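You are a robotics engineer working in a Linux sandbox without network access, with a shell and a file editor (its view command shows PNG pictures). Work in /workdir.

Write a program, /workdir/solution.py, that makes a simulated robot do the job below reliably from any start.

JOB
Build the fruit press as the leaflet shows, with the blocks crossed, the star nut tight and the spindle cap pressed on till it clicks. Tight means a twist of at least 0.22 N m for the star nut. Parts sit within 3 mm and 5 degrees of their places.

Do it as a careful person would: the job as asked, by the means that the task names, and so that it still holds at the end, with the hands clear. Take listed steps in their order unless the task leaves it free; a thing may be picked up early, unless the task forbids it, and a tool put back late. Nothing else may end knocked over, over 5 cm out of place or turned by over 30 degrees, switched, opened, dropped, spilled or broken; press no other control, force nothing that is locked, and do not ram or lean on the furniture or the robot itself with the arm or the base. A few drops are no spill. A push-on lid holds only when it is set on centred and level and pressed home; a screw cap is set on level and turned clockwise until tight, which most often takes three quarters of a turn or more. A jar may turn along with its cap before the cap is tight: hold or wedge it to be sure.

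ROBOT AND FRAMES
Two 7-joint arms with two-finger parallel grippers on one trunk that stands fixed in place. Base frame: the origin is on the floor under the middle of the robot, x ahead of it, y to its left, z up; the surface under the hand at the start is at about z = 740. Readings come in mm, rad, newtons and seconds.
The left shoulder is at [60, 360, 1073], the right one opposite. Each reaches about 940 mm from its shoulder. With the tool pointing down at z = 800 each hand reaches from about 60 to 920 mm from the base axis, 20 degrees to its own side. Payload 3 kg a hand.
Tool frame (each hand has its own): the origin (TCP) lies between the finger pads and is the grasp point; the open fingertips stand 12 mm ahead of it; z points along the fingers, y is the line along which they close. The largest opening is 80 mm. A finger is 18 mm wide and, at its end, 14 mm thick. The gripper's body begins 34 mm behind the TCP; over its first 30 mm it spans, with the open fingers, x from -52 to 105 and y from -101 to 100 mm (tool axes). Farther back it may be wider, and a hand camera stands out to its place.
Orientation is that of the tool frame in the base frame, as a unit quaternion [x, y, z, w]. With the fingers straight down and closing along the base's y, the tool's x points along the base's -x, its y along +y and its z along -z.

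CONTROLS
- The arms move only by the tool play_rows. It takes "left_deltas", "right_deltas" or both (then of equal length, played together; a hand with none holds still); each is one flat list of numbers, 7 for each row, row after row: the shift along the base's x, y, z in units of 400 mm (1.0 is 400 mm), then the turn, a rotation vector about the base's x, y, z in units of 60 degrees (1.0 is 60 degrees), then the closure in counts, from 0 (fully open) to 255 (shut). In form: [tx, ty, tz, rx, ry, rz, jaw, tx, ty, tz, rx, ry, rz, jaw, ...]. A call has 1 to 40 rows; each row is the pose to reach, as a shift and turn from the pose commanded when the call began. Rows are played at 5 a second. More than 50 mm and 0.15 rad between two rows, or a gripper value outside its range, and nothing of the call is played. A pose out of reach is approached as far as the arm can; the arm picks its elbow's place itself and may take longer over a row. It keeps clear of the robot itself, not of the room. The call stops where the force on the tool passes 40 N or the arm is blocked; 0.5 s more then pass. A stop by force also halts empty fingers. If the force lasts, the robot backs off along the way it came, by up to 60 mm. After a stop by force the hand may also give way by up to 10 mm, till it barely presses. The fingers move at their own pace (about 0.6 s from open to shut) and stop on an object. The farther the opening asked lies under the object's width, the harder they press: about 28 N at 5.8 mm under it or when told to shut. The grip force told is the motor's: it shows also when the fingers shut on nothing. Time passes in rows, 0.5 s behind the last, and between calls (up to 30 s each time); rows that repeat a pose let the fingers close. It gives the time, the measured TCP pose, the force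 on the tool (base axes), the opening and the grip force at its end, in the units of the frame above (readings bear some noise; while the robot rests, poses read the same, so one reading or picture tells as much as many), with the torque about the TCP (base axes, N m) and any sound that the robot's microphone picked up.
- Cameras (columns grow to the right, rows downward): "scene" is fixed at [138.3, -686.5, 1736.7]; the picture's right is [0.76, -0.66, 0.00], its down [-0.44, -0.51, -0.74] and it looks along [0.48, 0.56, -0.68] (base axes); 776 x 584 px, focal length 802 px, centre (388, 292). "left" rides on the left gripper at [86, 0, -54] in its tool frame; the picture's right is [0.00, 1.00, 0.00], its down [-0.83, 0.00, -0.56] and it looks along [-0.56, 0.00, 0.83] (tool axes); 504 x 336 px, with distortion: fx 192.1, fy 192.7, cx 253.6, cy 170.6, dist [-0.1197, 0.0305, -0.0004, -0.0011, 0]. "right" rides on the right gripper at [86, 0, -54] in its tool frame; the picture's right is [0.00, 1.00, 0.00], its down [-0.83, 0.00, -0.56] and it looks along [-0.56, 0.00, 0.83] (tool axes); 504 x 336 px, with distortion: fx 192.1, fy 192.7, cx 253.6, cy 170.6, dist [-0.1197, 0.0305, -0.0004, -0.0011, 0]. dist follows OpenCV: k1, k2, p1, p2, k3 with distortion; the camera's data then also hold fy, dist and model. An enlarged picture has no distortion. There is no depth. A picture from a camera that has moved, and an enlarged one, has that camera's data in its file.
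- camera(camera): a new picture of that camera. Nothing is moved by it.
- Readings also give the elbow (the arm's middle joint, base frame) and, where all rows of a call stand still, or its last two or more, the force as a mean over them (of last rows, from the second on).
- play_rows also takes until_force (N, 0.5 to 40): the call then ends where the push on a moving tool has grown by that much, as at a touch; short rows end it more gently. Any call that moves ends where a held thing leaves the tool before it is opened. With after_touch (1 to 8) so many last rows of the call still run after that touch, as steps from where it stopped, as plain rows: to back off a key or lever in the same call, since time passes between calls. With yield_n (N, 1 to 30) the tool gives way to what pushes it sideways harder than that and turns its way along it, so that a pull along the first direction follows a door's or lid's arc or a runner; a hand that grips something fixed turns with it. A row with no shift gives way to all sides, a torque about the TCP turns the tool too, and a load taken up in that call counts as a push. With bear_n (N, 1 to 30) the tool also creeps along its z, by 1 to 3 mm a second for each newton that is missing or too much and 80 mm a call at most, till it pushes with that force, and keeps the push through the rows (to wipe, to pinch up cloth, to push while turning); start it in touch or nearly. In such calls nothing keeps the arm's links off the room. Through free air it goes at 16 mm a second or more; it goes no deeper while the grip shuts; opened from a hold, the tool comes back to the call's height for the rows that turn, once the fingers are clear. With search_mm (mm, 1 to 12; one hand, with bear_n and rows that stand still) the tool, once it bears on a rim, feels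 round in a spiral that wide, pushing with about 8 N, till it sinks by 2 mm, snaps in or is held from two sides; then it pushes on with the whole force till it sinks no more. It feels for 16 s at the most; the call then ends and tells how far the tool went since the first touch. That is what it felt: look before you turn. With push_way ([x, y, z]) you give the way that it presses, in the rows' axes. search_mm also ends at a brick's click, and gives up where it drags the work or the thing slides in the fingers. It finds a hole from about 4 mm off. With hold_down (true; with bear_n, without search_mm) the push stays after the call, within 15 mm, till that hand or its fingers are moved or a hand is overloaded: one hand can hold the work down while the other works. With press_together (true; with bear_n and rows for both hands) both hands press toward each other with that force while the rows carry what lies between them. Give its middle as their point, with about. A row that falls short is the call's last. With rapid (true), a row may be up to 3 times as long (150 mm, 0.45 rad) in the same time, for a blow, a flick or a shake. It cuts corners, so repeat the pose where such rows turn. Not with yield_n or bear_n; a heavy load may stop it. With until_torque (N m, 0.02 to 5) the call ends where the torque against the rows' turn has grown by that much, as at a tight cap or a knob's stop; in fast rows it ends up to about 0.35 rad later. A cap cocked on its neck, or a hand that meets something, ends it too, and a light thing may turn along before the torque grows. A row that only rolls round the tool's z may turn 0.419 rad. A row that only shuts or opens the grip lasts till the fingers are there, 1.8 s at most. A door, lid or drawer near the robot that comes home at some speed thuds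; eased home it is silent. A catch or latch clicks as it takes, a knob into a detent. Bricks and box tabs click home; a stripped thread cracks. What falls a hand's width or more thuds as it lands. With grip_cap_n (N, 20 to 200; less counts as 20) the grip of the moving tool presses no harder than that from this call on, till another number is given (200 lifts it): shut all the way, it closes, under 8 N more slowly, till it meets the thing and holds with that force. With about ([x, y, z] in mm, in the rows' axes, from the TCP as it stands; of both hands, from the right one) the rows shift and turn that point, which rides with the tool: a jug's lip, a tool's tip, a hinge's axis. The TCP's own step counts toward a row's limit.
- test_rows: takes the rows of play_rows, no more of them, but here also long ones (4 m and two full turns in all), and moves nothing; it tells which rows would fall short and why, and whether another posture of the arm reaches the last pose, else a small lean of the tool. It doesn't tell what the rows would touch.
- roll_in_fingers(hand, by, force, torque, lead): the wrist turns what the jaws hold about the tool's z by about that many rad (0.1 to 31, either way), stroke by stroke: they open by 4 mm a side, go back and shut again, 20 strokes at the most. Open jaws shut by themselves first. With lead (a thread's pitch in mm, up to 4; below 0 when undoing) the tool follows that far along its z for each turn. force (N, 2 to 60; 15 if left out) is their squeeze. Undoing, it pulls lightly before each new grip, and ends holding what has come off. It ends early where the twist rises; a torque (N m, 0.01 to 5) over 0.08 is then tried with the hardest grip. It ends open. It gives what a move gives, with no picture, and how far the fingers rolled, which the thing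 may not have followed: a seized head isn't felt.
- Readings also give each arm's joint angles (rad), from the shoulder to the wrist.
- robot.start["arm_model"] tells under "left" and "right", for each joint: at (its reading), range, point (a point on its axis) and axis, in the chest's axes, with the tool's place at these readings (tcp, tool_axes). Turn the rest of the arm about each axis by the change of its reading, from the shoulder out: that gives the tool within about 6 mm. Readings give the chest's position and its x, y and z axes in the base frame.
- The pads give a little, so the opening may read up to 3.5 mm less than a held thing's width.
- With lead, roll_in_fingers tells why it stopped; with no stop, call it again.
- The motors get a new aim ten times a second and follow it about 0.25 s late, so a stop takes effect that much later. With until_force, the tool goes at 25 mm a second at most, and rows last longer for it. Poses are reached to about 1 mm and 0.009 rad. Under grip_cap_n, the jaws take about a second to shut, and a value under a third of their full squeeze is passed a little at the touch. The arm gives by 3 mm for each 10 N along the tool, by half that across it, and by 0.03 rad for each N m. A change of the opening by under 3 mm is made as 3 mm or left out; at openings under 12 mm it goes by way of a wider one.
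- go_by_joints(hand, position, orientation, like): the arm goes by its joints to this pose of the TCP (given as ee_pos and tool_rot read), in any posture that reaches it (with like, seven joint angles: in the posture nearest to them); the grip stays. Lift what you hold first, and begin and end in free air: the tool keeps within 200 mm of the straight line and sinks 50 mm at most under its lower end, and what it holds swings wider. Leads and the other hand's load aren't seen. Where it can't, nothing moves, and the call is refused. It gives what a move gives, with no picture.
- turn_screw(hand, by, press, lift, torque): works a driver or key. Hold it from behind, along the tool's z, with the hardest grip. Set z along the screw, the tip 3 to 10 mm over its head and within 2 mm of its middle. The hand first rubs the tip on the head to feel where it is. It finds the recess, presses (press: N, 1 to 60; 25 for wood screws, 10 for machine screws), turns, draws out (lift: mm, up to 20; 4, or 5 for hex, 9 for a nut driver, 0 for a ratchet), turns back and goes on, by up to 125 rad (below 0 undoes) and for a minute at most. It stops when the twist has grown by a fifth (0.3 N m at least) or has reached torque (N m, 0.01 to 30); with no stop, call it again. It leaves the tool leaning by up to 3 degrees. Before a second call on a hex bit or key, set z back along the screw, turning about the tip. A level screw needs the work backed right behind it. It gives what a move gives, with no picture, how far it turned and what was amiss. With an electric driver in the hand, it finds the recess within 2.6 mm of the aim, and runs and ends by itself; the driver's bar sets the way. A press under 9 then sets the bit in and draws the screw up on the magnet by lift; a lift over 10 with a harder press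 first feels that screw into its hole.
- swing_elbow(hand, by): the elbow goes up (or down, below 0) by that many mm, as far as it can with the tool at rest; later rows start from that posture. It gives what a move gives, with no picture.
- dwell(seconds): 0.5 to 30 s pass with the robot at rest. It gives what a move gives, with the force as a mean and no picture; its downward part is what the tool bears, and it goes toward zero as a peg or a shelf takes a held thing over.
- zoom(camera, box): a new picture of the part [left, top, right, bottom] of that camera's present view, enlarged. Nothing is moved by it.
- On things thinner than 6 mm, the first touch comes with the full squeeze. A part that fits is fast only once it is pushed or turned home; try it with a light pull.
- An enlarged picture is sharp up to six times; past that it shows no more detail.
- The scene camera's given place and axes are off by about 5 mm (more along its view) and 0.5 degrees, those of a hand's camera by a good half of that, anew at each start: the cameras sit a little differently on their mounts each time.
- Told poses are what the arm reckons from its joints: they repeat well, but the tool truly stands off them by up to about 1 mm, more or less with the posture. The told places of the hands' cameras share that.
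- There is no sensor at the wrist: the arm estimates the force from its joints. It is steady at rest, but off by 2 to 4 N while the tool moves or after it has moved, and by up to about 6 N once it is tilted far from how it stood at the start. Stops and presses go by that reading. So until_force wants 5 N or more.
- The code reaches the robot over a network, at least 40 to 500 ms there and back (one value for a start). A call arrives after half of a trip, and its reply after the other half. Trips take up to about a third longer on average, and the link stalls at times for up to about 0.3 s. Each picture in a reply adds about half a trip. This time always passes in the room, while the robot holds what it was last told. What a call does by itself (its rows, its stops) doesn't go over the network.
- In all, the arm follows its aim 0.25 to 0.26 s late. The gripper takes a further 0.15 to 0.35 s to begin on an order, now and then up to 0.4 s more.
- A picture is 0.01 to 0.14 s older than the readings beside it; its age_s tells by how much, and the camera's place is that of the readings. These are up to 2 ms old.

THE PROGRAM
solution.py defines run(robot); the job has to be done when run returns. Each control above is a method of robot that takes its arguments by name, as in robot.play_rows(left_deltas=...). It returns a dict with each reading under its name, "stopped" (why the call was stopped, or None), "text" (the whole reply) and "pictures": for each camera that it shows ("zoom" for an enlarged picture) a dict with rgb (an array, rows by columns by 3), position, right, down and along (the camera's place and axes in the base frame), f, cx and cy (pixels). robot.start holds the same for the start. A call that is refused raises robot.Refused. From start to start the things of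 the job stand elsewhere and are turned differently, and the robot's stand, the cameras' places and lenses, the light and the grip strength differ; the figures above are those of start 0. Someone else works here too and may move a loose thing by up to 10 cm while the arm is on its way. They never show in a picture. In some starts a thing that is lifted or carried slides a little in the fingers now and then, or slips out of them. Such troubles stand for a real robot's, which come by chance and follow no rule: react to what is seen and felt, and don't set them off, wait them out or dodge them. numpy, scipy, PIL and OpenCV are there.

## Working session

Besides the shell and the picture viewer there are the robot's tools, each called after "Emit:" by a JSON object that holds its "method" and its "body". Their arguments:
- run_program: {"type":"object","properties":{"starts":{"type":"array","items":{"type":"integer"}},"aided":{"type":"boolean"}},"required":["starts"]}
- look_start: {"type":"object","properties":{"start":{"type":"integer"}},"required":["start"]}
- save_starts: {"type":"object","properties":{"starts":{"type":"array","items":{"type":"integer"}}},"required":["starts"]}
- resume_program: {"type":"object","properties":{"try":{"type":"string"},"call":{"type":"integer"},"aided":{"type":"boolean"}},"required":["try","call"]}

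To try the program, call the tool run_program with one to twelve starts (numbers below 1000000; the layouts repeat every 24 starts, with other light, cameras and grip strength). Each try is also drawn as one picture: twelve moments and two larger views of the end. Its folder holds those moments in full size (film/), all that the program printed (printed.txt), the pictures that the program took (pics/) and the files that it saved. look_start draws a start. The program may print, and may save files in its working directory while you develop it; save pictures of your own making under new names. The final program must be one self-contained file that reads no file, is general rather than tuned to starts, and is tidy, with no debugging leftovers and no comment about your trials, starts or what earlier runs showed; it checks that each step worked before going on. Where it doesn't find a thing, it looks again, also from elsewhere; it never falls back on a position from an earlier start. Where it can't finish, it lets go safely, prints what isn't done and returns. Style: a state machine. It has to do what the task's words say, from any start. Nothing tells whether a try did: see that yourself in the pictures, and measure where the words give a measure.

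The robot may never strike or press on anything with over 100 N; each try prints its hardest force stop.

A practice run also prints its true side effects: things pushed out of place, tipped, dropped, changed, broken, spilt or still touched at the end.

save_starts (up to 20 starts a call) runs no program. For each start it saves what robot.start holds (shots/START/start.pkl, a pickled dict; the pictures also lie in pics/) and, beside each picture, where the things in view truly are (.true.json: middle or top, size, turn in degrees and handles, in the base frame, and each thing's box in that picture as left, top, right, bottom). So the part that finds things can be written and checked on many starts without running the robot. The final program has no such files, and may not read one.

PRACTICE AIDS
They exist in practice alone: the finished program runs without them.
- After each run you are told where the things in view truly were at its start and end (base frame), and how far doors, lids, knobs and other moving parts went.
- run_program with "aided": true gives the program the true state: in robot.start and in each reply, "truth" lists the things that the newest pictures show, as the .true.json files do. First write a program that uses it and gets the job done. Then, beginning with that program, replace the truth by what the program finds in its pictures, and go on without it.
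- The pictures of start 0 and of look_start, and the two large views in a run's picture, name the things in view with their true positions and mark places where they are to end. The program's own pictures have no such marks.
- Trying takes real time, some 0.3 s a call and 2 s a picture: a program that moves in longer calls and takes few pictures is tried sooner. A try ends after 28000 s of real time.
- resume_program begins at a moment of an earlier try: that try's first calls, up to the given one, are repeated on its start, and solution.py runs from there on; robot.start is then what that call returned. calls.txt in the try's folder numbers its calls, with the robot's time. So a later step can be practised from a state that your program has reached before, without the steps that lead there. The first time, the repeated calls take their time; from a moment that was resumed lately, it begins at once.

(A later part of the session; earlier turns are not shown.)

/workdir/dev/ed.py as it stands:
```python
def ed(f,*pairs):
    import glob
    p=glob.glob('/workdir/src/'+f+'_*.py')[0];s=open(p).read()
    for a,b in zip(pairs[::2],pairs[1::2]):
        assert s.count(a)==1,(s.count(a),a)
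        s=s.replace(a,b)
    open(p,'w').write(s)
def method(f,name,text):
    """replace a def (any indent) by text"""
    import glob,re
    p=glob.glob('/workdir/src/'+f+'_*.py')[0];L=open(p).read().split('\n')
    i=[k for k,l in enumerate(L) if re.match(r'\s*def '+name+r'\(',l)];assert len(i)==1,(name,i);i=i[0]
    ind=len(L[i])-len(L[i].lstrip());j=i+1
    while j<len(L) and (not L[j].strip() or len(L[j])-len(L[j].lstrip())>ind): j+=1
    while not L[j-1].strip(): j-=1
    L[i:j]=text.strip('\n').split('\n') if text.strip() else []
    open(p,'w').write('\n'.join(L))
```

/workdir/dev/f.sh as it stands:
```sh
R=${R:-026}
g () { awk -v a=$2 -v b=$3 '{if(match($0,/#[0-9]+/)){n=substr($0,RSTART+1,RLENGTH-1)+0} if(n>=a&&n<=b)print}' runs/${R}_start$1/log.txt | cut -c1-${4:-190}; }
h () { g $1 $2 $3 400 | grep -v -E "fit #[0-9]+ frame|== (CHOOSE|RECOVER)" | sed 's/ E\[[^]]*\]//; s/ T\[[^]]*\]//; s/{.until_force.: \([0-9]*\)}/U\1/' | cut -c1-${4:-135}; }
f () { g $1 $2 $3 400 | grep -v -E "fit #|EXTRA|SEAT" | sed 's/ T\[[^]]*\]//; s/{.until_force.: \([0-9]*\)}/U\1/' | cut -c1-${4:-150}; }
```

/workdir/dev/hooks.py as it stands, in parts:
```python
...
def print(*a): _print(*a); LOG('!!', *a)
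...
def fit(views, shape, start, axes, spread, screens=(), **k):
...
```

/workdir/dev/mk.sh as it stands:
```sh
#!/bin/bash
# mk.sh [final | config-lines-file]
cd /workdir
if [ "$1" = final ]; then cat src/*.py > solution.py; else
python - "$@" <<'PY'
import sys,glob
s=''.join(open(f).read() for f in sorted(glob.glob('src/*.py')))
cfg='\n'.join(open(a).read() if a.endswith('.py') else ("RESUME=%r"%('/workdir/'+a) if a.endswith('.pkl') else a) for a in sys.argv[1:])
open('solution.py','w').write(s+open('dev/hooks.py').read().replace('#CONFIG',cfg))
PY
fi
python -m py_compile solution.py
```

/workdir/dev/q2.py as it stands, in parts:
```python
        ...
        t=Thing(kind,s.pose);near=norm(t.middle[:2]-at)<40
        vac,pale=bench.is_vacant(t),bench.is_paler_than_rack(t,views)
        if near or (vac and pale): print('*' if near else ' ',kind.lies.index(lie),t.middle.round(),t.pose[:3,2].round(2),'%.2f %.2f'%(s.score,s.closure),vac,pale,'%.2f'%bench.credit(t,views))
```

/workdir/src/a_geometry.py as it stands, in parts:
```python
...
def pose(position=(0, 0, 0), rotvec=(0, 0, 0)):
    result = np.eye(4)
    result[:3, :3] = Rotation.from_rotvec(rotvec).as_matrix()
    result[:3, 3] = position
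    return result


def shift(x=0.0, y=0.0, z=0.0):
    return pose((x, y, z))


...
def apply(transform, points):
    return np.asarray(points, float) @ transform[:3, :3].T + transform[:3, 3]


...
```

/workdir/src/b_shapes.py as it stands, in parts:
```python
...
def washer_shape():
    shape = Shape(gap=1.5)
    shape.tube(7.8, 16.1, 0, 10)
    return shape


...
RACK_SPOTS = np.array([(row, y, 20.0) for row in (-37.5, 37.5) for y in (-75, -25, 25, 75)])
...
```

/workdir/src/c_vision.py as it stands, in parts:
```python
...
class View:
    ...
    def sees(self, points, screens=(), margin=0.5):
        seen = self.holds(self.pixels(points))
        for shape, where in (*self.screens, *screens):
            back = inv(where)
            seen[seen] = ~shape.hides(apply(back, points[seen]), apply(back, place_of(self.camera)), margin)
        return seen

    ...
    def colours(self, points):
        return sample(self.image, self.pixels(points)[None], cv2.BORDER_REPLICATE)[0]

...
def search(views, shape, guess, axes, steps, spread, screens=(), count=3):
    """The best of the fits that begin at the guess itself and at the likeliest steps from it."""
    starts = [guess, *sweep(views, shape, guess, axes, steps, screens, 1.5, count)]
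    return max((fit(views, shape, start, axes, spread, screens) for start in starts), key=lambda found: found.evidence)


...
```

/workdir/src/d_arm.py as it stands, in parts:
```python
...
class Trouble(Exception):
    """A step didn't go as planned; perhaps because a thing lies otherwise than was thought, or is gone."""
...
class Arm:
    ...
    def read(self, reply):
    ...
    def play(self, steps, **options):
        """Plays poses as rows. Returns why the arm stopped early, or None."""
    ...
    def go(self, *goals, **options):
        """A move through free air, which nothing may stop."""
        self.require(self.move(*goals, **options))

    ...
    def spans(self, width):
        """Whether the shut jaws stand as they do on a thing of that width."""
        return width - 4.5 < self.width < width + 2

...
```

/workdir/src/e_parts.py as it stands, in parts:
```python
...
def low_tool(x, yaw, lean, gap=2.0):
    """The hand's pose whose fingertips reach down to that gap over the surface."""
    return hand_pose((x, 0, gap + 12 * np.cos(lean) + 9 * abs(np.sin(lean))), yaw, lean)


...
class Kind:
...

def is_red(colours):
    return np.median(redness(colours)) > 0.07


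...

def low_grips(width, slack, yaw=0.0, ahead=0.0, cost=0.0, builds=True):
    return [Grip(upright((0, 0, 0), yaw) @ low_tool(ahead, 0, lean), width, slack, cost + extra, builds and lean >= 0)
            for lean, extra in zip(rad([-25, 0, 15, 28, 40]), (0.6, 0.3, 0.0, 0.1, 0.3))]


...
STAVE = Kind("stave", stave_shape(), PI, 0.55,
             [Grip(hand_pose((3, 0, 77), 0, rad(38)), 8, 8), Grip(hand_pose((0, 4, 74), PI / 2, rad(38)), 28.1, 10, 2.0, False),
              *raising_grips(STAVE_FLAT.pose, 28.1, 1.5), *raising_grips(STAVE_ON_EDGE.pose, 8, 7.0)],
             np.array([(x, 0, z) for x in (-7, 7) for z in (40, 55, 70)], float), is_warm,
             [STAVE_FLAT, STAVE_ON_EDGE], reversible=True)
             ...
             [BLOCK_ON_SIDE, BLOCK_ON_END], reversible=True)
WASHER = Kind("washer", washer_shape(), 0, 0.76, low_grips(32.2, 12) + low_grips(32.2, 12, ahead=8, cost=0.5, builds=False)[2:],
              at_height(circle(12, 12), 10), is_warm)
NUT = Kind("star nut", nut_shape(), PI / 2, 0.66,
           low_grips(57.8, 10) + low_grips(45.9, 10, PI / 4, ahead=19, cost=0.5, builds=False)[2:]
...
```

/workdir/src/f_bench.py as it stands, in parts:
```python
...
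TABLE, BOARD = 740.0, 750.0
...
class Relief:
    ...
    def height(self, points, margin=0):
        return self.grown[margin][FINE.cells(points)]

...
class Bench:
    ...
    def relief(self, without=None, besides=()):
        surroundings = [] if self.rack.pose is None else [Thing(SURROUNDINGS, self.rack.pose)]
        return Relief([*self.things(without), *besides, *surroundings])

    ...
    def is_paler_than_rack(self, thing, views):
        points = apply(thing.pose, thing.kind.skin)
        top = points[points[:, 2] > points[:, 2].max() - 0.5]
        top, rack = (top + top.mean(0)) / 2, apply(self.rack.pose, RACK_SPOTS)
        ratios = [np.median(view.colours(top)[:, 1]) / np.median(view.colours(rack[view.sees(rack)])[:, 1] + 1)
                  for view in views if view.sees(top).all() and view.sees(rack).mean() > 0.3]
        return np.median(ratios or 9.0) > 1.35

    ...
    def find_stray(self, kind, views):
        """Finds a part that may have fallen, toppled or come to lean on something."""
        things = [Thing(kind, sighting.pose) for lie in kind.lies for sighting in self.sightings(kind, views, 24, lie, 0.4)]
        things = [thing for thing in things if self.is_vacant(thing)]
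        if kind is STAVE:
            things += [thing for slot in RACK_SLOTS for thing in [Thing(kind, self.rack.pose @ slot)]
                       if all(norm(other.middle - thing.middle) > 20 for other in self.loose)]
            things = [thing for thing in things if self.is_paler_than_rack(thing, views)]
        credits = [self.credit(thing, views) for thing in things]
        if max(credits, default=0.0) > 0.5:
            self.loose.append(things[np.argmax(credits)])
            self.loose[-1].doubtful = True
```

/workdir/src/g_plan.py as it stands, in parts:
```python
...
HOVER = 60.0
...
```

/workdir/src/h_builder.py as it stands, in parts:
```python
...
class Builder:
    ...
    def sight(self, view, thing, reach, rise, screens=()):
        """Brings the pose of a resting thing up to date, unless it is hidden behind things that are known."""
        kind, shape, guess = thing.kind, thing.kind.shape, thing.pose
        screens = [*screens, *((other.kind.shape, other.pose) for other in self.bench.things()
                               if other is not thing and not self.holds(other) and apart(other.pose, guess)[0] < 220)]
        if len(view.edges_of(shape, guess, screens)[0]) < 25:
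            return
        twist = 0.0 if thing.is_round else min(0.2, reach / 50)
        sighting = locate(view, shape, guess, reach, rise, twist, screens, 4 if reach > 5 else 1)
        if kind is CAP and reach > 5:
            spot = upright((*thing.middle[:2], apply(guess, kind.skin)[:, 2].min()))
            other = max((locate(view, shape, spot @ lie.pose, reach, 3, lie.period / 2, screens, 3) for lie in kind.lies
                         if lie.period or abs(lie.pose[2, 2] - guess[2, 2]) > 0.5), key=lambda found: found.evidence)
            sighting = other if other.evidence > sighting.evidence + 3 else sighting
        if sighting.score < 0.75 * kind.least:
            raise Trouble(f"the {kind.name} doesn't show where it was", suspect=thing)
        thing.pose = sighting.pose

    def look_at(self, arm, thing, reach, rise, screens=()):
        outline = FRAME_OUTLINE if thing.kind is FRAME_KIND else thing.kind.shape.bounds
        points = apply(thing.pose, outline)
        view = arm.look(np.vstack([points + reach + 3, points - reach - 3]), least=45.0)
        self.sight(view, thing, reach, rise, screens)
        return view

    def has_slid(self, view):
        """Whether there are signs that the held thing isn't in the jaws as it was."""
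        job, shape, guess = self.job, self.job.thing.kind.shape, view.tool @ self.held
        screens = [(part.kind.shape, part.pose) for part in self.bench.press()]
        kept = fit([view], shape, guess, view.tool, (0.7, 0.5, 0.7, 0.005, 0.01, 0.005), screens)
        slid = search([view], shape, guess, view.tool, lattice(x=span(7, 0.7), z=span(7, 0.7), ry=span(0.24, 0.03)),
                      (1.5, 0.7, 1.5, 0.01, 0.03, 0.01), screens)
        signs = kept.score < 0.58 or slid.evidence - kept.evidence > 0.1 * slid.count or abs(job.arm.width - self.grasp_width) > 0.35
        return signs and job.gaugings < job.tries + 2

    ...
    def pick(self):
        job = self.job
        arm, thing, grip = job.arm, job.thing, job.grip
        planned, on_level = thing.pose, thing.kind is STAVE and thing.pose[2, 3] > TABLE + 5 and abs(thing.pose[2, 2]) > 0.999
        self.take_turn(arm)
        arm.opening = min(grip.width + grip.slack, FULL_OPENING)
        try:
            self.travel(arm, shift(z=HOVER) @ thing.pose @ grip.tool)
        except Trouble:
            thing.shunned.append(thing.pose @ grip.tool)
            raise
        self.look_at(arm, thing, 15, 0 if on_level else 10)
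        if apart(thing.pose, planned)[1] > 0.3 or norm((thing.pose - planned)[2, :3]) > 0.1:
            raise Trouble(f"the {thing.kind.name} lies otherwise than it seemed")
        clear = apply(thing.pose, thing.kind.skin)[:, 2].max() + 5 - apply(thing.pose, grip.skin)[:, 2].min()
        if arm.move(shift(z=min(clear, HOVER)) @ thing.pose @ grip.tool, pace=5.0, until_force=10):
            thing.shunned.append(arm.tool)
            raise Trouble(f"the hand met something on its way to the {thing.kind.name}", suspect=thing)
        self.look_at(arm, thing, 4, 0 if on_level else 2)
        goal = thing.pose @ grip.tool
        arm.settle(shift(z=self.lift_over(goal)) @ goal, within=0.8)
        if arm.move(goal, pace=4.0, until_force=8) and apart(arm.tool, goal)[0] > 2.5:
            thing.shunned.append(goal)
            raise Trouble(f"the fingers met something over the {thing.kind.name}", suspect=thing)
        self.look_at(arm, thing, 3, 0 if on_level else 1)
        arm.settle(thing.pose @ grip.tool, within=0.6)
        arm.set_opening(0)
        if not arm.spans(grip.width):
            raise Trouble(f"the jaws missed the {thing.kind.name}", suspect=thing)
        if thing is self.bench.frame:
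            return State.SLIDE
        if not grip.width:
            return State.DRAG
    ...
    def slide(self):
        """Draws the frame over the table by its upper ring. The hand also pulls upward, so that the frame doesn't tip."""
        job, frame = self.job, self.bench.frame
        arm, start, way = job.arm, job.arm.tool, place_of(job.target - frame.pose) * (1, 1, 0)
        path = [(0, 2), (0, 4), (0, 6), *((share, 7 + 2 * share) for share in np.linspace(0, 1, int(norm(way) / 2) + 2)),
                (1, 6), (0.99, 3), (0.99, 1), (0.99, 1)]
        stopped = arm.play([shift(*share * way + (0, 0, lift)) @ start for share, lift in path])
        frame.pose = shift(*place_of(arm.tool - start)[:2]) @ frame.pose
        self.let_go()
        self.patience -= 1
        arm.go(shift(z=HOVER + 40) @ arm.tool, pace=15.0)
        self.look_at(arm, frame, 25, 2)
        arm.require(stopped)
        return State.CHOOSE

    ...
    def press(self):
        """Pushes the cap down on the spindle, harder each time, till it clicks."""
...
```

```bash
cd /workdir/dev; python - <<'EOF'
from ed import *
method('f','is_paler_than_rack','''    def is_yellower_than_rack(self, thing, views):
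        points = apply(thing.pose, thing.kind.skin)
        top = points[points[:, 2] > points[:, 2].max() - 0.5]
        top, rack = (top + top.mean(0)) / 2, apply(self.rack.pose, RACK_SPOTS)
        ratios = [yellowness(view.colours(top)) / max(yellowness(view.colours(rack[view.sees(rack)])), 1)
                  for view in views if view.sees(top).all() and view.sees(rack).mean() > 0.3]
        return np.median(ratios or 0.0) > 1.2
''')
ed('f','''            things = [thing for thing in things if self.is_paler_than_rack(thing, views)]
''','''            relief = self.relief()
            things = [thing for thing in things if relief.height(thing.middle) <= TABLE or self.is_yellower_than_rack(thing, views)]
''')
ed('e','''def is_red(colours):''','''def yellowness(colours):
    return np.median(colours[:, 0] - colours[:, 2])


def is_red(colours):''','low_grips(32.2, 12, ahead=8, cost=0.5, builds=False)[2:]','low_grips(32.2, 12, ahead=4, cost=0.5, builds=False)[2:]')
ed('h','''        planned, on_level = thing.pose, thing.kind is STAVE and thing.pose[2, 3] > TABLE + 5 and abs(thing.pose[2, 2]) > 0.999
''','''        planned, stands_level = thing.pose, thing.kind is STAVE and thing.pose[2, 3] > TABLE + 5 and abs(thing.pose[2, 2]) > 0.999
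        rises = (0, 0, 0) if thing.examined or stands_level else (10, 2, 1)
''','self.look_at(arm, thing, 15, 0 if on_level else 10)','self.look_at(arm, thing, 15, rises[0])',
'self.look_at(arm, thing, 4, 0 if on_level else 2)','self.look_at(arm, thing, 4, rises[1])',
'self.look_at(arm, thing, 3, 0 if on_level else 1)','self.look_at(arm, thing, 3, rises[2])',
'''        stopped = arm.play([shift(*share * way + (0, 0, lift)) @ start for share, lift in path])
''','''        stopped = arm.play([shift(*share * way + (0, 0, lift)) @ start for share, lift in path], grip_cap_n=26)
''','''        arm.go(shift(z=HOVER + 40) @ arm.tool, pace=15.0)
''','''        arm.go(shift(z=HOVER + 40) @ arm.tool, pace=15.0, grip_cap_n=200)
''','''        screens = [(part.kind.shape, part.pose) for part in self.bench.press()]
        kept = fit(''','''        if not job.arm.spans(job.grip.width):
            raise Trouble(f"the {job.thing.kind.name} has left the jaws")
        screens = [(part.kind.shape, part.pose) for part in self.bench.press()]
        kept = fit(''')
EOF
cat > q6.py <<'EOF'
# examined things: height at examine vs. at the last look of the pick
import re,glob
for f in sorted(glob.glob('/workdir/runs/03[38]_*/log.txt')+glob.glob('/workdir/runs/029_*/log.txt')):
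    B=open(f).read().split('\n== ')
    last={}
    for a in B:
        if a.startswith('EXAMINE') and (m:=re.search(r'examined \(([^|]*)\|',a)): last[m[1]]=1
        if a.startswith('PICK') and (m:=re.match(r'PICK #(\d+) \S+ \S+ (.*?) (left|right) grip (\d+) \(([^|]*)\|',a)) and m[5] in last:
            z={k:float(v.split()[2])-float(m[5].split()[2]) for k,v in re.findall(r'fit #(\d+) \S+ \S+ \(([^|]*)\|',a)}
            print(f.split('/')[3],m[1],m[2],m[5],['%.1f'%v for v in z.values()],'!!' in a)
EOF
python q6.py
```

```text
029_start36 535 star nut 540.7 186.0 743.6 ['0.5', '1.0', '1.0'] False
029_start36 724 spindle cap 845.1 166.3 746.3 ['0.6', '0.9', '1.3'] False
029_start38 370 stave 820.7 139.5 750.3 ['0.0', '0.0', '0.0'] False
029_start40 146 half plate 733.1 -389.8 743.6 ['-0.2', '-0.2', '0.3'] False
029_start41 538 star nut 675.6 242.0 744.2 ['1.1', '1.2', '1.3'] False
029_start43 118 spindle cap 570.3 -33.7 740.8 ['0.1', '0.6', '1.1'] False
029_start43 244 half plate 807.5 -331.3 744.5 ['0.0', '-0.5', '-0.2'] False
029_start43 282 half plate 731.9 -328.3 744.8 ['-0.7', '-0.6', '0.1'] False
029_start43 657 star nut 565.6 365.2 743.9 ['0.5', '0.6', '1.1'] False
029_start45 165 half plate 736.1 -230.0 743.4 ['-1.0', '-0.6', '0.1'] False
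029_start45 532 block 702.6 -153.4 742.9 ['2.2', '1.8', '1.8'] False
029_start46 447 stave 744.6 438.9 750.5 ['0.0', '0.0', '0.0'] False
029_start47 508 block 633.7 -296.2 745.1 ['1.5', '1.3', '1.5'] False
033_start48 571 block 689.8 -182.8 743.6 ['1.1', '1.4', '1.2'] False
033_start50 560 star nut 637.0 279.6 750.9 ['1.4', '1.9', '1.7'] False
033_start51 165 half plate 729.5 -382.1 743.3 ['-0.9', '0.2', '0.4'] False
033_start51 659 washer 660.5 178.6 751.4 ['1.0', '0.8', '1.1'] False
033_start51 905 spindle cap 611.1 441.1 752.2 ['0.0', '0.3', '0.5'] False
033_start52 461 stave 844.2 383.0 775.9 ['0.8', '0.2', '0.2'] False
033_start52 569 block 745.1 -107.1 743.4 ['2.1', '1.7', '1.8'] False
033_start53 147 half plate 728.8 -307.1 745.4 ['-1.2', '-0.6', '-0.3'] False
033_start56 184 half plate 676.3 -297.4 743.1 ['-1.6', '-0.6', '-0.1'] False
033_start57 148 drain plate 724.4 -132.2 740.0 ['-0.9', '-0.4', '0.3'] False
033_start57 570 stave 817.0 290.2 750.6 ['3.9', '2.5', '2.1'] False
033_start59 145 half plate 737.9 -284.1 744.1 ['-0.2', '0.1', '0.0'] False
033_start59 181 half plate 719.3 -284.1 743.9 ['-0.1', '0.2', '0.0'] False
033_start59 235 half plate 824.2 -277.1 744.0 ['-2.1', '-1.4', '0.2'] False
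033_start59 595 stave 556.4 251.2 764.6 ['-0.7', '0.5', '0.3'] False
033_start59 736 block 716.9 -152.9 744.2 ['1.5', '1.3', '1.3'] False
038_start60 483 stave 568.7 159.9 765.1 ['0.2', '0.1', '-0.2'] False
038_start60 665 washer 689.7 423.7 740.7 ['0.5', '1.1', '1.0'] False
038_start60 700 star nut 541.2 185.7 743.4 ['0.6', '0.9', '1.4'] False
038_start60 754 star nut 620.7 220.2 750.7 ['1.0', '1.4', '1.3'] False
038_start60 933 spindle cap 845.4 165.5 746.7 ['0.1', '0.4', '0.8'] False
038_start62 131 drain plate 792.6 -293.9 744.0 ['-0.4', '0.0', '0.4'] False
038_start62 577 star nut 574.9 112.9 747.6 ['0.9', '1.2', '1.6'] False
038_start62 794 spindle cap 608.6 165.3 749.8 ['0.2', '0.9', '1.1'] False
038_start63 159 half plate 695.7 -227.2 743.4 ['-0.4', '0.3', '0.2'] False
038_start63 686 block 730.2 -187.1 758.5 ['0.9', '1.0', '0.9'] False
038_start63 790 block 659.6 302.8 750.1 ['0.2', '0.7', '0.9'] False
038_start64 575 stave 741.3 292.1 750.6 ['0.0', '0.0', '0.0'] False
038_start64 610 stave 943.5 137.8 752.9 ['-0.9', '-3.4', '-1.2'] False
038_start64 651 stave 637.9 258.8 763.5 ['-11.9', '-9.2', '-10.8'] False
038_start64 796 block 616.4 -303.4 744.9 ['1.4', '0.8', '1.2'] False
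038_start65 146 half plate 733.8 -163.5 743.5 ['-0.6', '-0.2', '0.3'] False
038_start65 335 stave 744.7 289.8 750.0 ['0.0', '0.0', '0.0'] False
038_start65 662 star nut 676.2 242.3 743.3 ['0.2', '0.6', '0.6'] False
038_start66 561 star nut 884.7 505.0 741.7 ['0.1', '0.6', '1.0'] False
038_start67 90 washer 544.0 95.6 740.5 ['1.0', '1.2', '1.0'] False
038_start67 118 spindle cap 567.0 49.3 740.1 ['0.3', '0.9', '0.9'] False
038_start67 182 drain plate 800.7 -202.8 743.4 ['-0.1', '0.2', '0.8'] False
038_start67 216 half plate 726.2 -330.6 743.4 ['-0.4', '0.2', '0.5'] False
038_start67 250 half plate 806.1 -329.7 743.4 ['0.8', '0.9', '0.6'] False
038_start67 591 block 635.7 -204.3 743.4 ['1.9', '1.5', '1.5'] False
038_start67 615 block 700.7 -203.7 743.5 ['1.6', '1.7', '1.6'] False
038_start67 669 star nut 566.4 364.7 743.6 ['1.0', '0.9', '1.4'] False
038_start68 555 stave 818.1 226.1 787.8 ['-0.4', '-0.2', '-0.4'] False
038_start68 649 stave 591.4 160.7 755.6 ['-20.9', '-12.7'] True
038_start68 711 stave 591.6 160.9 756.1 ['-18.0', '-20.3'] True
038_start68 772 stave 591.5 160.7 756.2 ['-17.2', '-13.3'] True
038_start68 833 stave 591.5 160.9 756.0 ['0.2', '-0.1', '-0.7'] False
038_start68 883 stave 695.3 -108.8 752.5 ['19.3', '-10.2'] True
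038_start68 981 stave 695.1 -109.4 751.6 ['15.9', '-9.3'] True
038_start70 711 spindle cap 582.3 476.4 746.2 ['0.3', '0.6', '1.0'] False
038_start71 131 drain plate 827.9 -225.3 744.0 ['0.0', '0.4', '0.2'] False
```

```bash
cd /workdir/dev; python - <<'EOF'
from ed import *
ed('h','''        planned, stands_level = thing.pose, thing.kind is STAVE and thing.pose[2, 3] > TABLE + 5 and abs(thing.pose[2, 2]) > 0.999
        rises = (0, 0, 0) if thing.examined or stands_level else (10, 2, 1)
''','''        planned, on_board = thing.pose, thing.kind is STAVE and thing.pose[2, 3] > TABLE + 5 and abs(thing.pose[2, 2]) > 0.999
        rises = (0, 0, 0) if on_board else (3 if thing.examined else 10, 2, 1)
''','''        twist = 0.0 if thing.is_round else min(0.2, reach / 50)
''','''        if kind is STAVE and abs(guess[2, 2]) < 0.8:
            rise = 0        # one view of a lying stave doesn't tell its height
        twist = 0.0 if thing.is_round else min(0.2, reach / 50)
''')
EOF
cd ..; R=038; . dev/f.sh; grep -E "^!!|== PICK|examined|== DRAG" runs/038_start64/log.txt | sed -n '/#575/,/#753/p' | cut -c1-170;  grep -E "^!!|== PICK|examined|== DRAG" runs/038_start63/log.txt | sed -n '/#529/,/#850/p' | cut -c1-170; grep -E "^!!|== PICK|examined|== DRAG" runs/038_start67/log.txt | head -8 | cut -c1-170; g 67 9 30 | cut -c1-150 | tail -22
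```

```text
== PICK #575 t1100 cpu359 stave left grip 0 (741.3 292.1 750.6|0.2 -0.7 179.0) -> (17.5 -53.9 59.5|-0.0 0.0 -162.0) cost 3.0
   examined (943.5 137.8 752.9|-0.4 -88.9 -1.6)
== PICK #610 t1158 cpu390 stave left grip 6 (943.5 137.8 752.9|-0.4 -88.9 -1.6) -> (640.0 260.0 764.0|69.3 -69.3 69.3) cost 4.3
!! SLID? 627 stave 7.3 7.3
!! GAUGED (-6.3 0.4 17.0|-0.0 -5.9 0.1) step None
   examined (637.9 258.8 763.5|70.1 -68.4 69.1)
== PICK #651 t1255 cpu418 stave left grip 5 (637.9 258.8 763.5|70.1 -68.4 69.1) -> (640.0 220.0 750.0|0.0 0.0 30.0) cost 3.1
!! SLID? 668 stave 7.7 7.7
!! GAUGED (6.2 -1.1 -5.2|0.2 0.0 0.2) step None
== PICK #684 t1331 cpu426 stave right grip 0 (641.4 220.8 746.8|-0.0 0.0 -151.3) -> (-17.5 53.9 59.5|0.0 -0.0 -162.0) cost 0.8
!! SLID? 703 stave 7.6 7.6
!! GAUGED (0.0 0.0 -0.0|-0.0 0.0 0.0) step 6
== PICK #725 t1398 cpu432 block right grip 0 (631.6 -265.1 742.0|-0.0 -0.0 -86.3) -> (-0.0 -0.0 110.0|-0.0 0.0 90.0) cost 0.9
== PICK #753 t1450 cpu441 block right grip 0 (697.3 -260.8 742.0|-0.0 0.0 -86.2) -> (0.0 0.0 128.0|0.0 -0.0 180.0) cost 0.4
== PICK #529 t992 cpu189 block right grip 0 (703.0 -113.9 742.0|-0.0 0.0 -87.5) -> (-0.0 0.0 128.0|0.0 0.0 180.0) cost 1.3
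!! insert: the right arm stopped on its way: stopped in row 6 (right hand): the held thing left the tool; the commanded pose is now the measured one
!! examine: the block is not there
!! examine: the block is not there
   examined (730.2 -187.1 758.5|80.3 -48.7 -48.6)
== PICK #686 t1318 cpu362 block left grip 3 (730.2 -187.1 758.5|80.3 -48.7 -48.6) -> (624.5 487.8 793.0|90.7 52.4 -90.7) cost 3.9
!! SLID? 706 block 17.5 17.3
!! GAUGED (0.0 0.0 0.0|-0.0 0.0 -0.0) step None
== PICK #723 t1407 cpu371 block left grip 2 (615.2 471.4 791.3|-90.7 -52.4 -90.7) -> (660.0 420.0 750.0|-0.0 -0.0 -90.0) cost 0.6
!! SLID? 740 block 29.6 29.6
!! GAUGED (0.0 0.0 0.0|0.0 0.0 0.0) step None
!! SLID? 750 block 29.6 29.6
!! gauge: the right arm stopped on its way: stopped in row 4 (left hand): the held thing left the tool; the commanded pose is now the measured one
!! GAUGED (0.0 0.0 0.0|0.0 0.0 0.0) step None
!! set_down: the block has not come to stand
   examined (659.6 302.8 750.1|0.1 2.6 -179.5)
== PICK #790 t1524 cpu405 block left grip 0 (659.6 302.8 750.1|0.1 2.6 -179.5) -> (-0.0 0.0 128.0|-0.0 0.0 -0.0) cost 0.4
== PICK #813 t1592 cpu413 washer left grip 3 (885.1 181.7 742.0|0.0 0.0 160.0) -> (0.0 0.0 146.0|0.0 -0.0 -30.0) cost 0.9
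== PICK #835 t1627 cpu416 star nut left grip 3 (909.9 468.0 742.0|-0.0 0.0 161.6) -> (0.0 0.0 167.0|0.0 0.0 -0.0) cost 3.0
== PICK #992 t1970 cpu434 spindle cap left grip 3 (861.7 576.5 742.0|0.0 -0.0 -160.0) -> (0.0 0.0 178.0|-0.0 -0.0 -30.0) cost 0.6
!! The fruit press is built.
!! calibrate: the frame doesn't show where it was
   examined (544.0 95.6 740.5|0.1 0.4 -120.6)
== PICK #90 t238 cpu91 washer left grip 2 (544.0 95.6 740.5|0.1 0.4 -110.6) -> (660.0 220.0 750.0|-0.0 -0.0 -130.0) cost 0.4
   examined (567.0 49.3 740.1|-1.2 -1.2 -140.9)
== PICK #118 t293 cpu107 spindle cap left grip 2 (567.0 49.3 740.1|-1.3 -0.9 -120.9) -> (640.0 280.0 750.0|-0.0 -0.0 -130.0) cost 0.5
!! SLID? 130 spindle cap 21.0 21.0
!! GAUGED (0.0 -0.0 -0.0|-0.0 -0.0 -0.0) step None
!! SLID? 138 spindle cap 21.0 21.0
   found [('frame', [739, 6, 742])] []
== CALIBRATE #15 t29 cpu3
  #16 t34 r rows 6  -> [644.3, -199.2, 1013.2] F[-1.4, -0.1, 0.7] T[-0.11, -0.1, -0.22] w80.1 g0 E[ 168 -336 1380] Q[ 0.2  0.1  0.   2.3 -0.4  0.1 -2.
  #17 t36 r rows 6  -> [669.2, -17.7, 977.0] F[-0.6, -0.9, 1.3] T[0.0, 0.02, -0.13] w80.1 g0 E[ 238 -276 1334] Q[ 0.4  0.4  0.1  2.  -0.6  0.2 -2.5]  
    fit #18 frame 0.08/518 (738.6 6.3 741.7|-0.0 -0.0 -106.7)
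    fit #18 frame 0.20/499 (756.5 25.0 750.5|-0.0 -0.0 -111.3)
    fit #18 frame 0.25/502 (753.8 28.1 744.0|-0.0 -0.0 -115.6)
    fit #18 frame 0.26/502 (753.8 28.1 743.9|-0.0 -0.0 -115.7)
    fit #18 frame 0.26/492 (760.2 28.4 762.3|-0.0 -0.0 -105.4)
!! calibrate: the frame doesn't show where it was
== RECOVER #18 t36 cpu8
  #19 t43 r rows 3  -> [668.9, -18.2, 1010.2] F[0.2, -0.5, 1.3] T[-0.07, 0.19, -0.17] w80.1 g0 E[ 225 -285 1345] Q[ 0.4  0.3  0.1  2.  -0.5  0.3 -2.5]
== SURVEY #19 t43 cpu8
  #20 t44 r rows 3  -> [669.2, -18.0, 1059.8] F[0.1, -0.5, 2.9] T[-0.03, 0.24, -0.24] w80.1 g0 E[ 207 -295 1357] Q[ 0.3  0.3  0.2  2.  -0.4  0.4 -2.6]
  #21 go_by_joints {'hand': 'right', 'position': array([ 431.54, -420.59, 1059.74]), 'orientation': array([-0.71,  0.71,  0.  ,  0.  ]), 'like': array
  #22 t49 l rows 8  -> [517.8, 423.1, 1052.8] F[-1.0, 0.7, -0.9] T[-0.08, -0.03, 0.03] w80.1 g0 E[  30  362 1398] Q[-0.1 -0.3 -0.   2.6 -0.3  0.7 -2.3
  #23 t52 l rows 7  -> [594.4, 423.7, 1046.4] F[-0.6, -0.8, -1.0] T[-0.09, -0.11, 0.08] w80.1 g0 E[  87  389 1397] Q[ 0.3 -0.2 -0.4  2.6  0.   0.2 -3.
  #25 t54 l rows 8  -> [593.7, 153.3, 1047.1] F[-0.5, 0.0, -0.2] T[-0.04, 0.04, -0.06] w80.1 g0 E[ 118  335 1393] Q[ 0.2 -0.1  0.2  2.4 -0.7  0.3 -2.2
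  #27 t56 l rows 2  -> [593.9, 154.2, 1060.2] F[-0.9, 0.0, -1.3] T[-0.1, -0.21, 0.15] w80.1 g0 E[ 110  336 1395] Q[ 0.2 -0.1  0.2  2.4 -0.6  0.3 -2.3]
  #28 go_by_joints {'hand': 'left', 'position': array([ 429.49,  419.72, 1059.98]), 'orientation': array([ 0.71,  0.71, -0.  ,  0.  ]), 'like': array(
  #29 t61 r rows 8  -> [520.2, -251.1, 1052.5] F[-1.3, -2.9, -0.2] T[0.13, -0.25, -0.11] w80.1 g0 E[  49 -342 1399] Q[ 0.1 -0.3  0.2  2.5 -0.3  0.8 -1
  #30 t63 r rows 7  -> [595.6, -107.1, 1046.8] F[-2.0, -0.4, 0.0] T[-0.06, -0.2, -0.27] w80.1 g0 E[ 134 -326 1389] Q[ 0.1 -0.   0.3  2.3 -0.7  0.4 -2.
```

```bash
cd /workdir/dev; export OMP_NUM_THREADS=1 OPENBLAS_NUM_THREADS=1; python p6.py 038_start61 591 v | cut -c1-400; cat p1.py; grep -h -m2 found ../runs/0{29,33,38}_*/log.txt | grep -o "('\(washer\|star nut\|spindle cap\)', \[9[0-9]*, [0-9-]*" | sort | uniq | tr '\n' ' '
```

```text
frame (633.3 21.1 740.9 y-88.9) rack (782.3 287.8 750.0 y-0.4) [('star nut', '(550.3 283.7 742.0 y44.7)'), ('washer', '(939.5 404.8 742.0 y-0.0)'), ('spindle cap', '(909.2 300.3 742.0 y-0.0)')]
seatings [('r', 2, 0.0), ('l', 2, 0.0), ('r', 3, 0.0), ('l', 3, 0.0), ('l', 1, 0.0), ('r', 1, 0.0), ('l', 4, 0.0), ('r', 4, 0.0)]
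thing (939.5 404.8 742.0 y-0.0) axis [ 0. -0.  1.] in rack (156.3 118.1 -8.0 y0.4) shunned 0
takes [('l', 7, 1.0)]
spots 103
next ('left', '(800.0 500.0 742.0 y-130.0)', None, 2.1, '(935.5 404.8 759.0 y180.0)') 0.5s
drag None 0.1s
  l 7 [(170, 711, 1.3, -3.8, -35), (180, 710, 0.9, -3.8, -31), (-170, 710, 1.0, -3.8, -21)]
exec(open('/workdir/dev/lib.py').read())
import copy
def sim(b,name):
    arms=list(b.arms.values());b=b.bench;pl=Planner(b,arms);t=time.time()
    goal=pl.frame_place();print('START',name,P(b.frame.pose),P(goal),'%.1fs'%(time.time()-t),[(k.name,b.lacking(k)) for k in (DRAIN,HALF_PLATE,BLOCK,WASHER,NUT,CAP) if b.lacking(k)]);out=[]
    for _ in range(30):
        if len(b.built)==len(STEPS): break
        t=time.time()
        try: j=pl.arranging_job(goal) or pl.next_job() or cheapest(pl.dragging_job(x) for x in b.loose if x.kind is b.next_steps()[0].kind)
        except Trouble as e: out.append("!!"+str(e));break
        if j is None: out.append("!!NONE");break
        g=(j.thing.kind.grips+[j.grip]).index(j.grip)
        out.append('%s%s%d:%.1f'%(j.thing.kind.name[:2] if j.thing.kind is not STAVE else '',j.arm.side[0].upper(),g,j.cost)+('' if j.step else ('->' if j.grip.width else 'DRAG->')+P(j.target))+('[%.0fs]'%(time.time()-t) if time.time()-t>2 else ''))
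        if j.step: b.loose.remove(j.thing);b.built[j.step]=Fitted(j.thing.kind,b.frame,shift(z=-11*(j.step is NUT_STEP))@j.target)
        else: j.thing.pose=j.target
    print('  ',' '.join(out))
for r in sys.argv[1:]:
    for d in sorted(glob.glob('/workdir/runs/'+r+'*')):
        f=sorted(glob.glob(d+'/st/*_choose.pkl'))[0];n=os.path.basename(d)
        sim(B(n+'/',int(os.path.basename(f)[:4]),'choose'),n)
('spindle cap', [901, 365 ('spindle cap', [903, 364 ('spindle cap', [907, 299 ('spindle cap', [909, 300 ('spindle cap', [916, 384 ('star nut', [901, 442 ('star nut', [902, 441 ('star nut', [910, 468 ('star nut', [910, 469 ('washer', [910, 316 ('washer', [912, 345 ('washer', [938, 405 ('washer', [939, 405 
```

```bash
cd /workdir/dev; export OMP_NUM_THREADS=1 OPENBLAS_NUM_THREADS=1; python - <<'EOF'
from ed import *
ed('e','def low_grips(width, slack, yaw=0.0, ahead=0.0, cost=0.0, builds=True):','def low_grips(width, slack, yaw=0.0, ahead=0.0, gap=2.0, cost=0.0, builds=True):',
'low_tool(ahead, 0, lean), width','low_tool(ahead, 0, lean, gap), width',
'''WASHER = Kind("washer", washer_shape(), 0, 0.76, low_grips(32.2, 12) + low_grips(32.2, 12, ahead=4, cost=0.5, builds=False)[2:],
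''','''WASHER = Kind("washer", washer_shape(), 0, 0.76,
              low_grips(32.2, 12) + low_grips(32.2, 12, ahead=4, gap=0.5, cost=0.5, builds=False)[2:],
''')
EOF
python p6.py 038_start61 591 v | cut -c1-400 | tail -5; (python p1.py 038 | cut -c1-330 > /tmp/a.txt &  python p1.py 033 | cut -c1-330 > /tmp/b.txt; wait); grep -c START /tmp/a.txt /tmp/b.txt; grep -B1 -E '!!|DRAG' /tmp/a.txt /tmp/b.txt; cd ..; dev/mk.sh
```

```text
takes [('l', 7, 1.0)]
spots 103
next ('left', '(800.0 500.0 742.0 y-130.0)', None, 2.1, '(935.5 404.8 757.5 y180.0)') 0.5s
drag None 0.1s
  l 7 [(170, 711, 1.4, -2.3, -34), (180, 710, 1.0, -2.3, -29), (-170, 710, 1.0, -2.3, -19)]
/tmp/a.txt:12
/tmp/b.txt:12
/tmp/b.txt-START 033_start55 (740.7 59.6 740.4 y-89.9) (630.7 45.6 740.4 y-89.9) 3.1s []
/tmp/b.txt:   frR2:1.8->(630.7 45.6 740.4 y-89.9) drR0:0.8 haR0:2.1 haR12:2.9->(640.0 -260.0 742.0 y-120.0) haR0:2.3 L0:0.8 L0:0.8 L0:0.8 L0:0.8 L0:0.8 L0:0.8 L0:0.9 L0:0.9 L0:1.0 L0:2.5 blR0:0.8 blR0:0.7 waL2:0.0 stL13:2.9DRAG->(892.6 227.9 742.0 y43.4) stL6:1.5->(660.0 340.0 750.0 y-150.0) stL2:0.0 spL2:0.3
```

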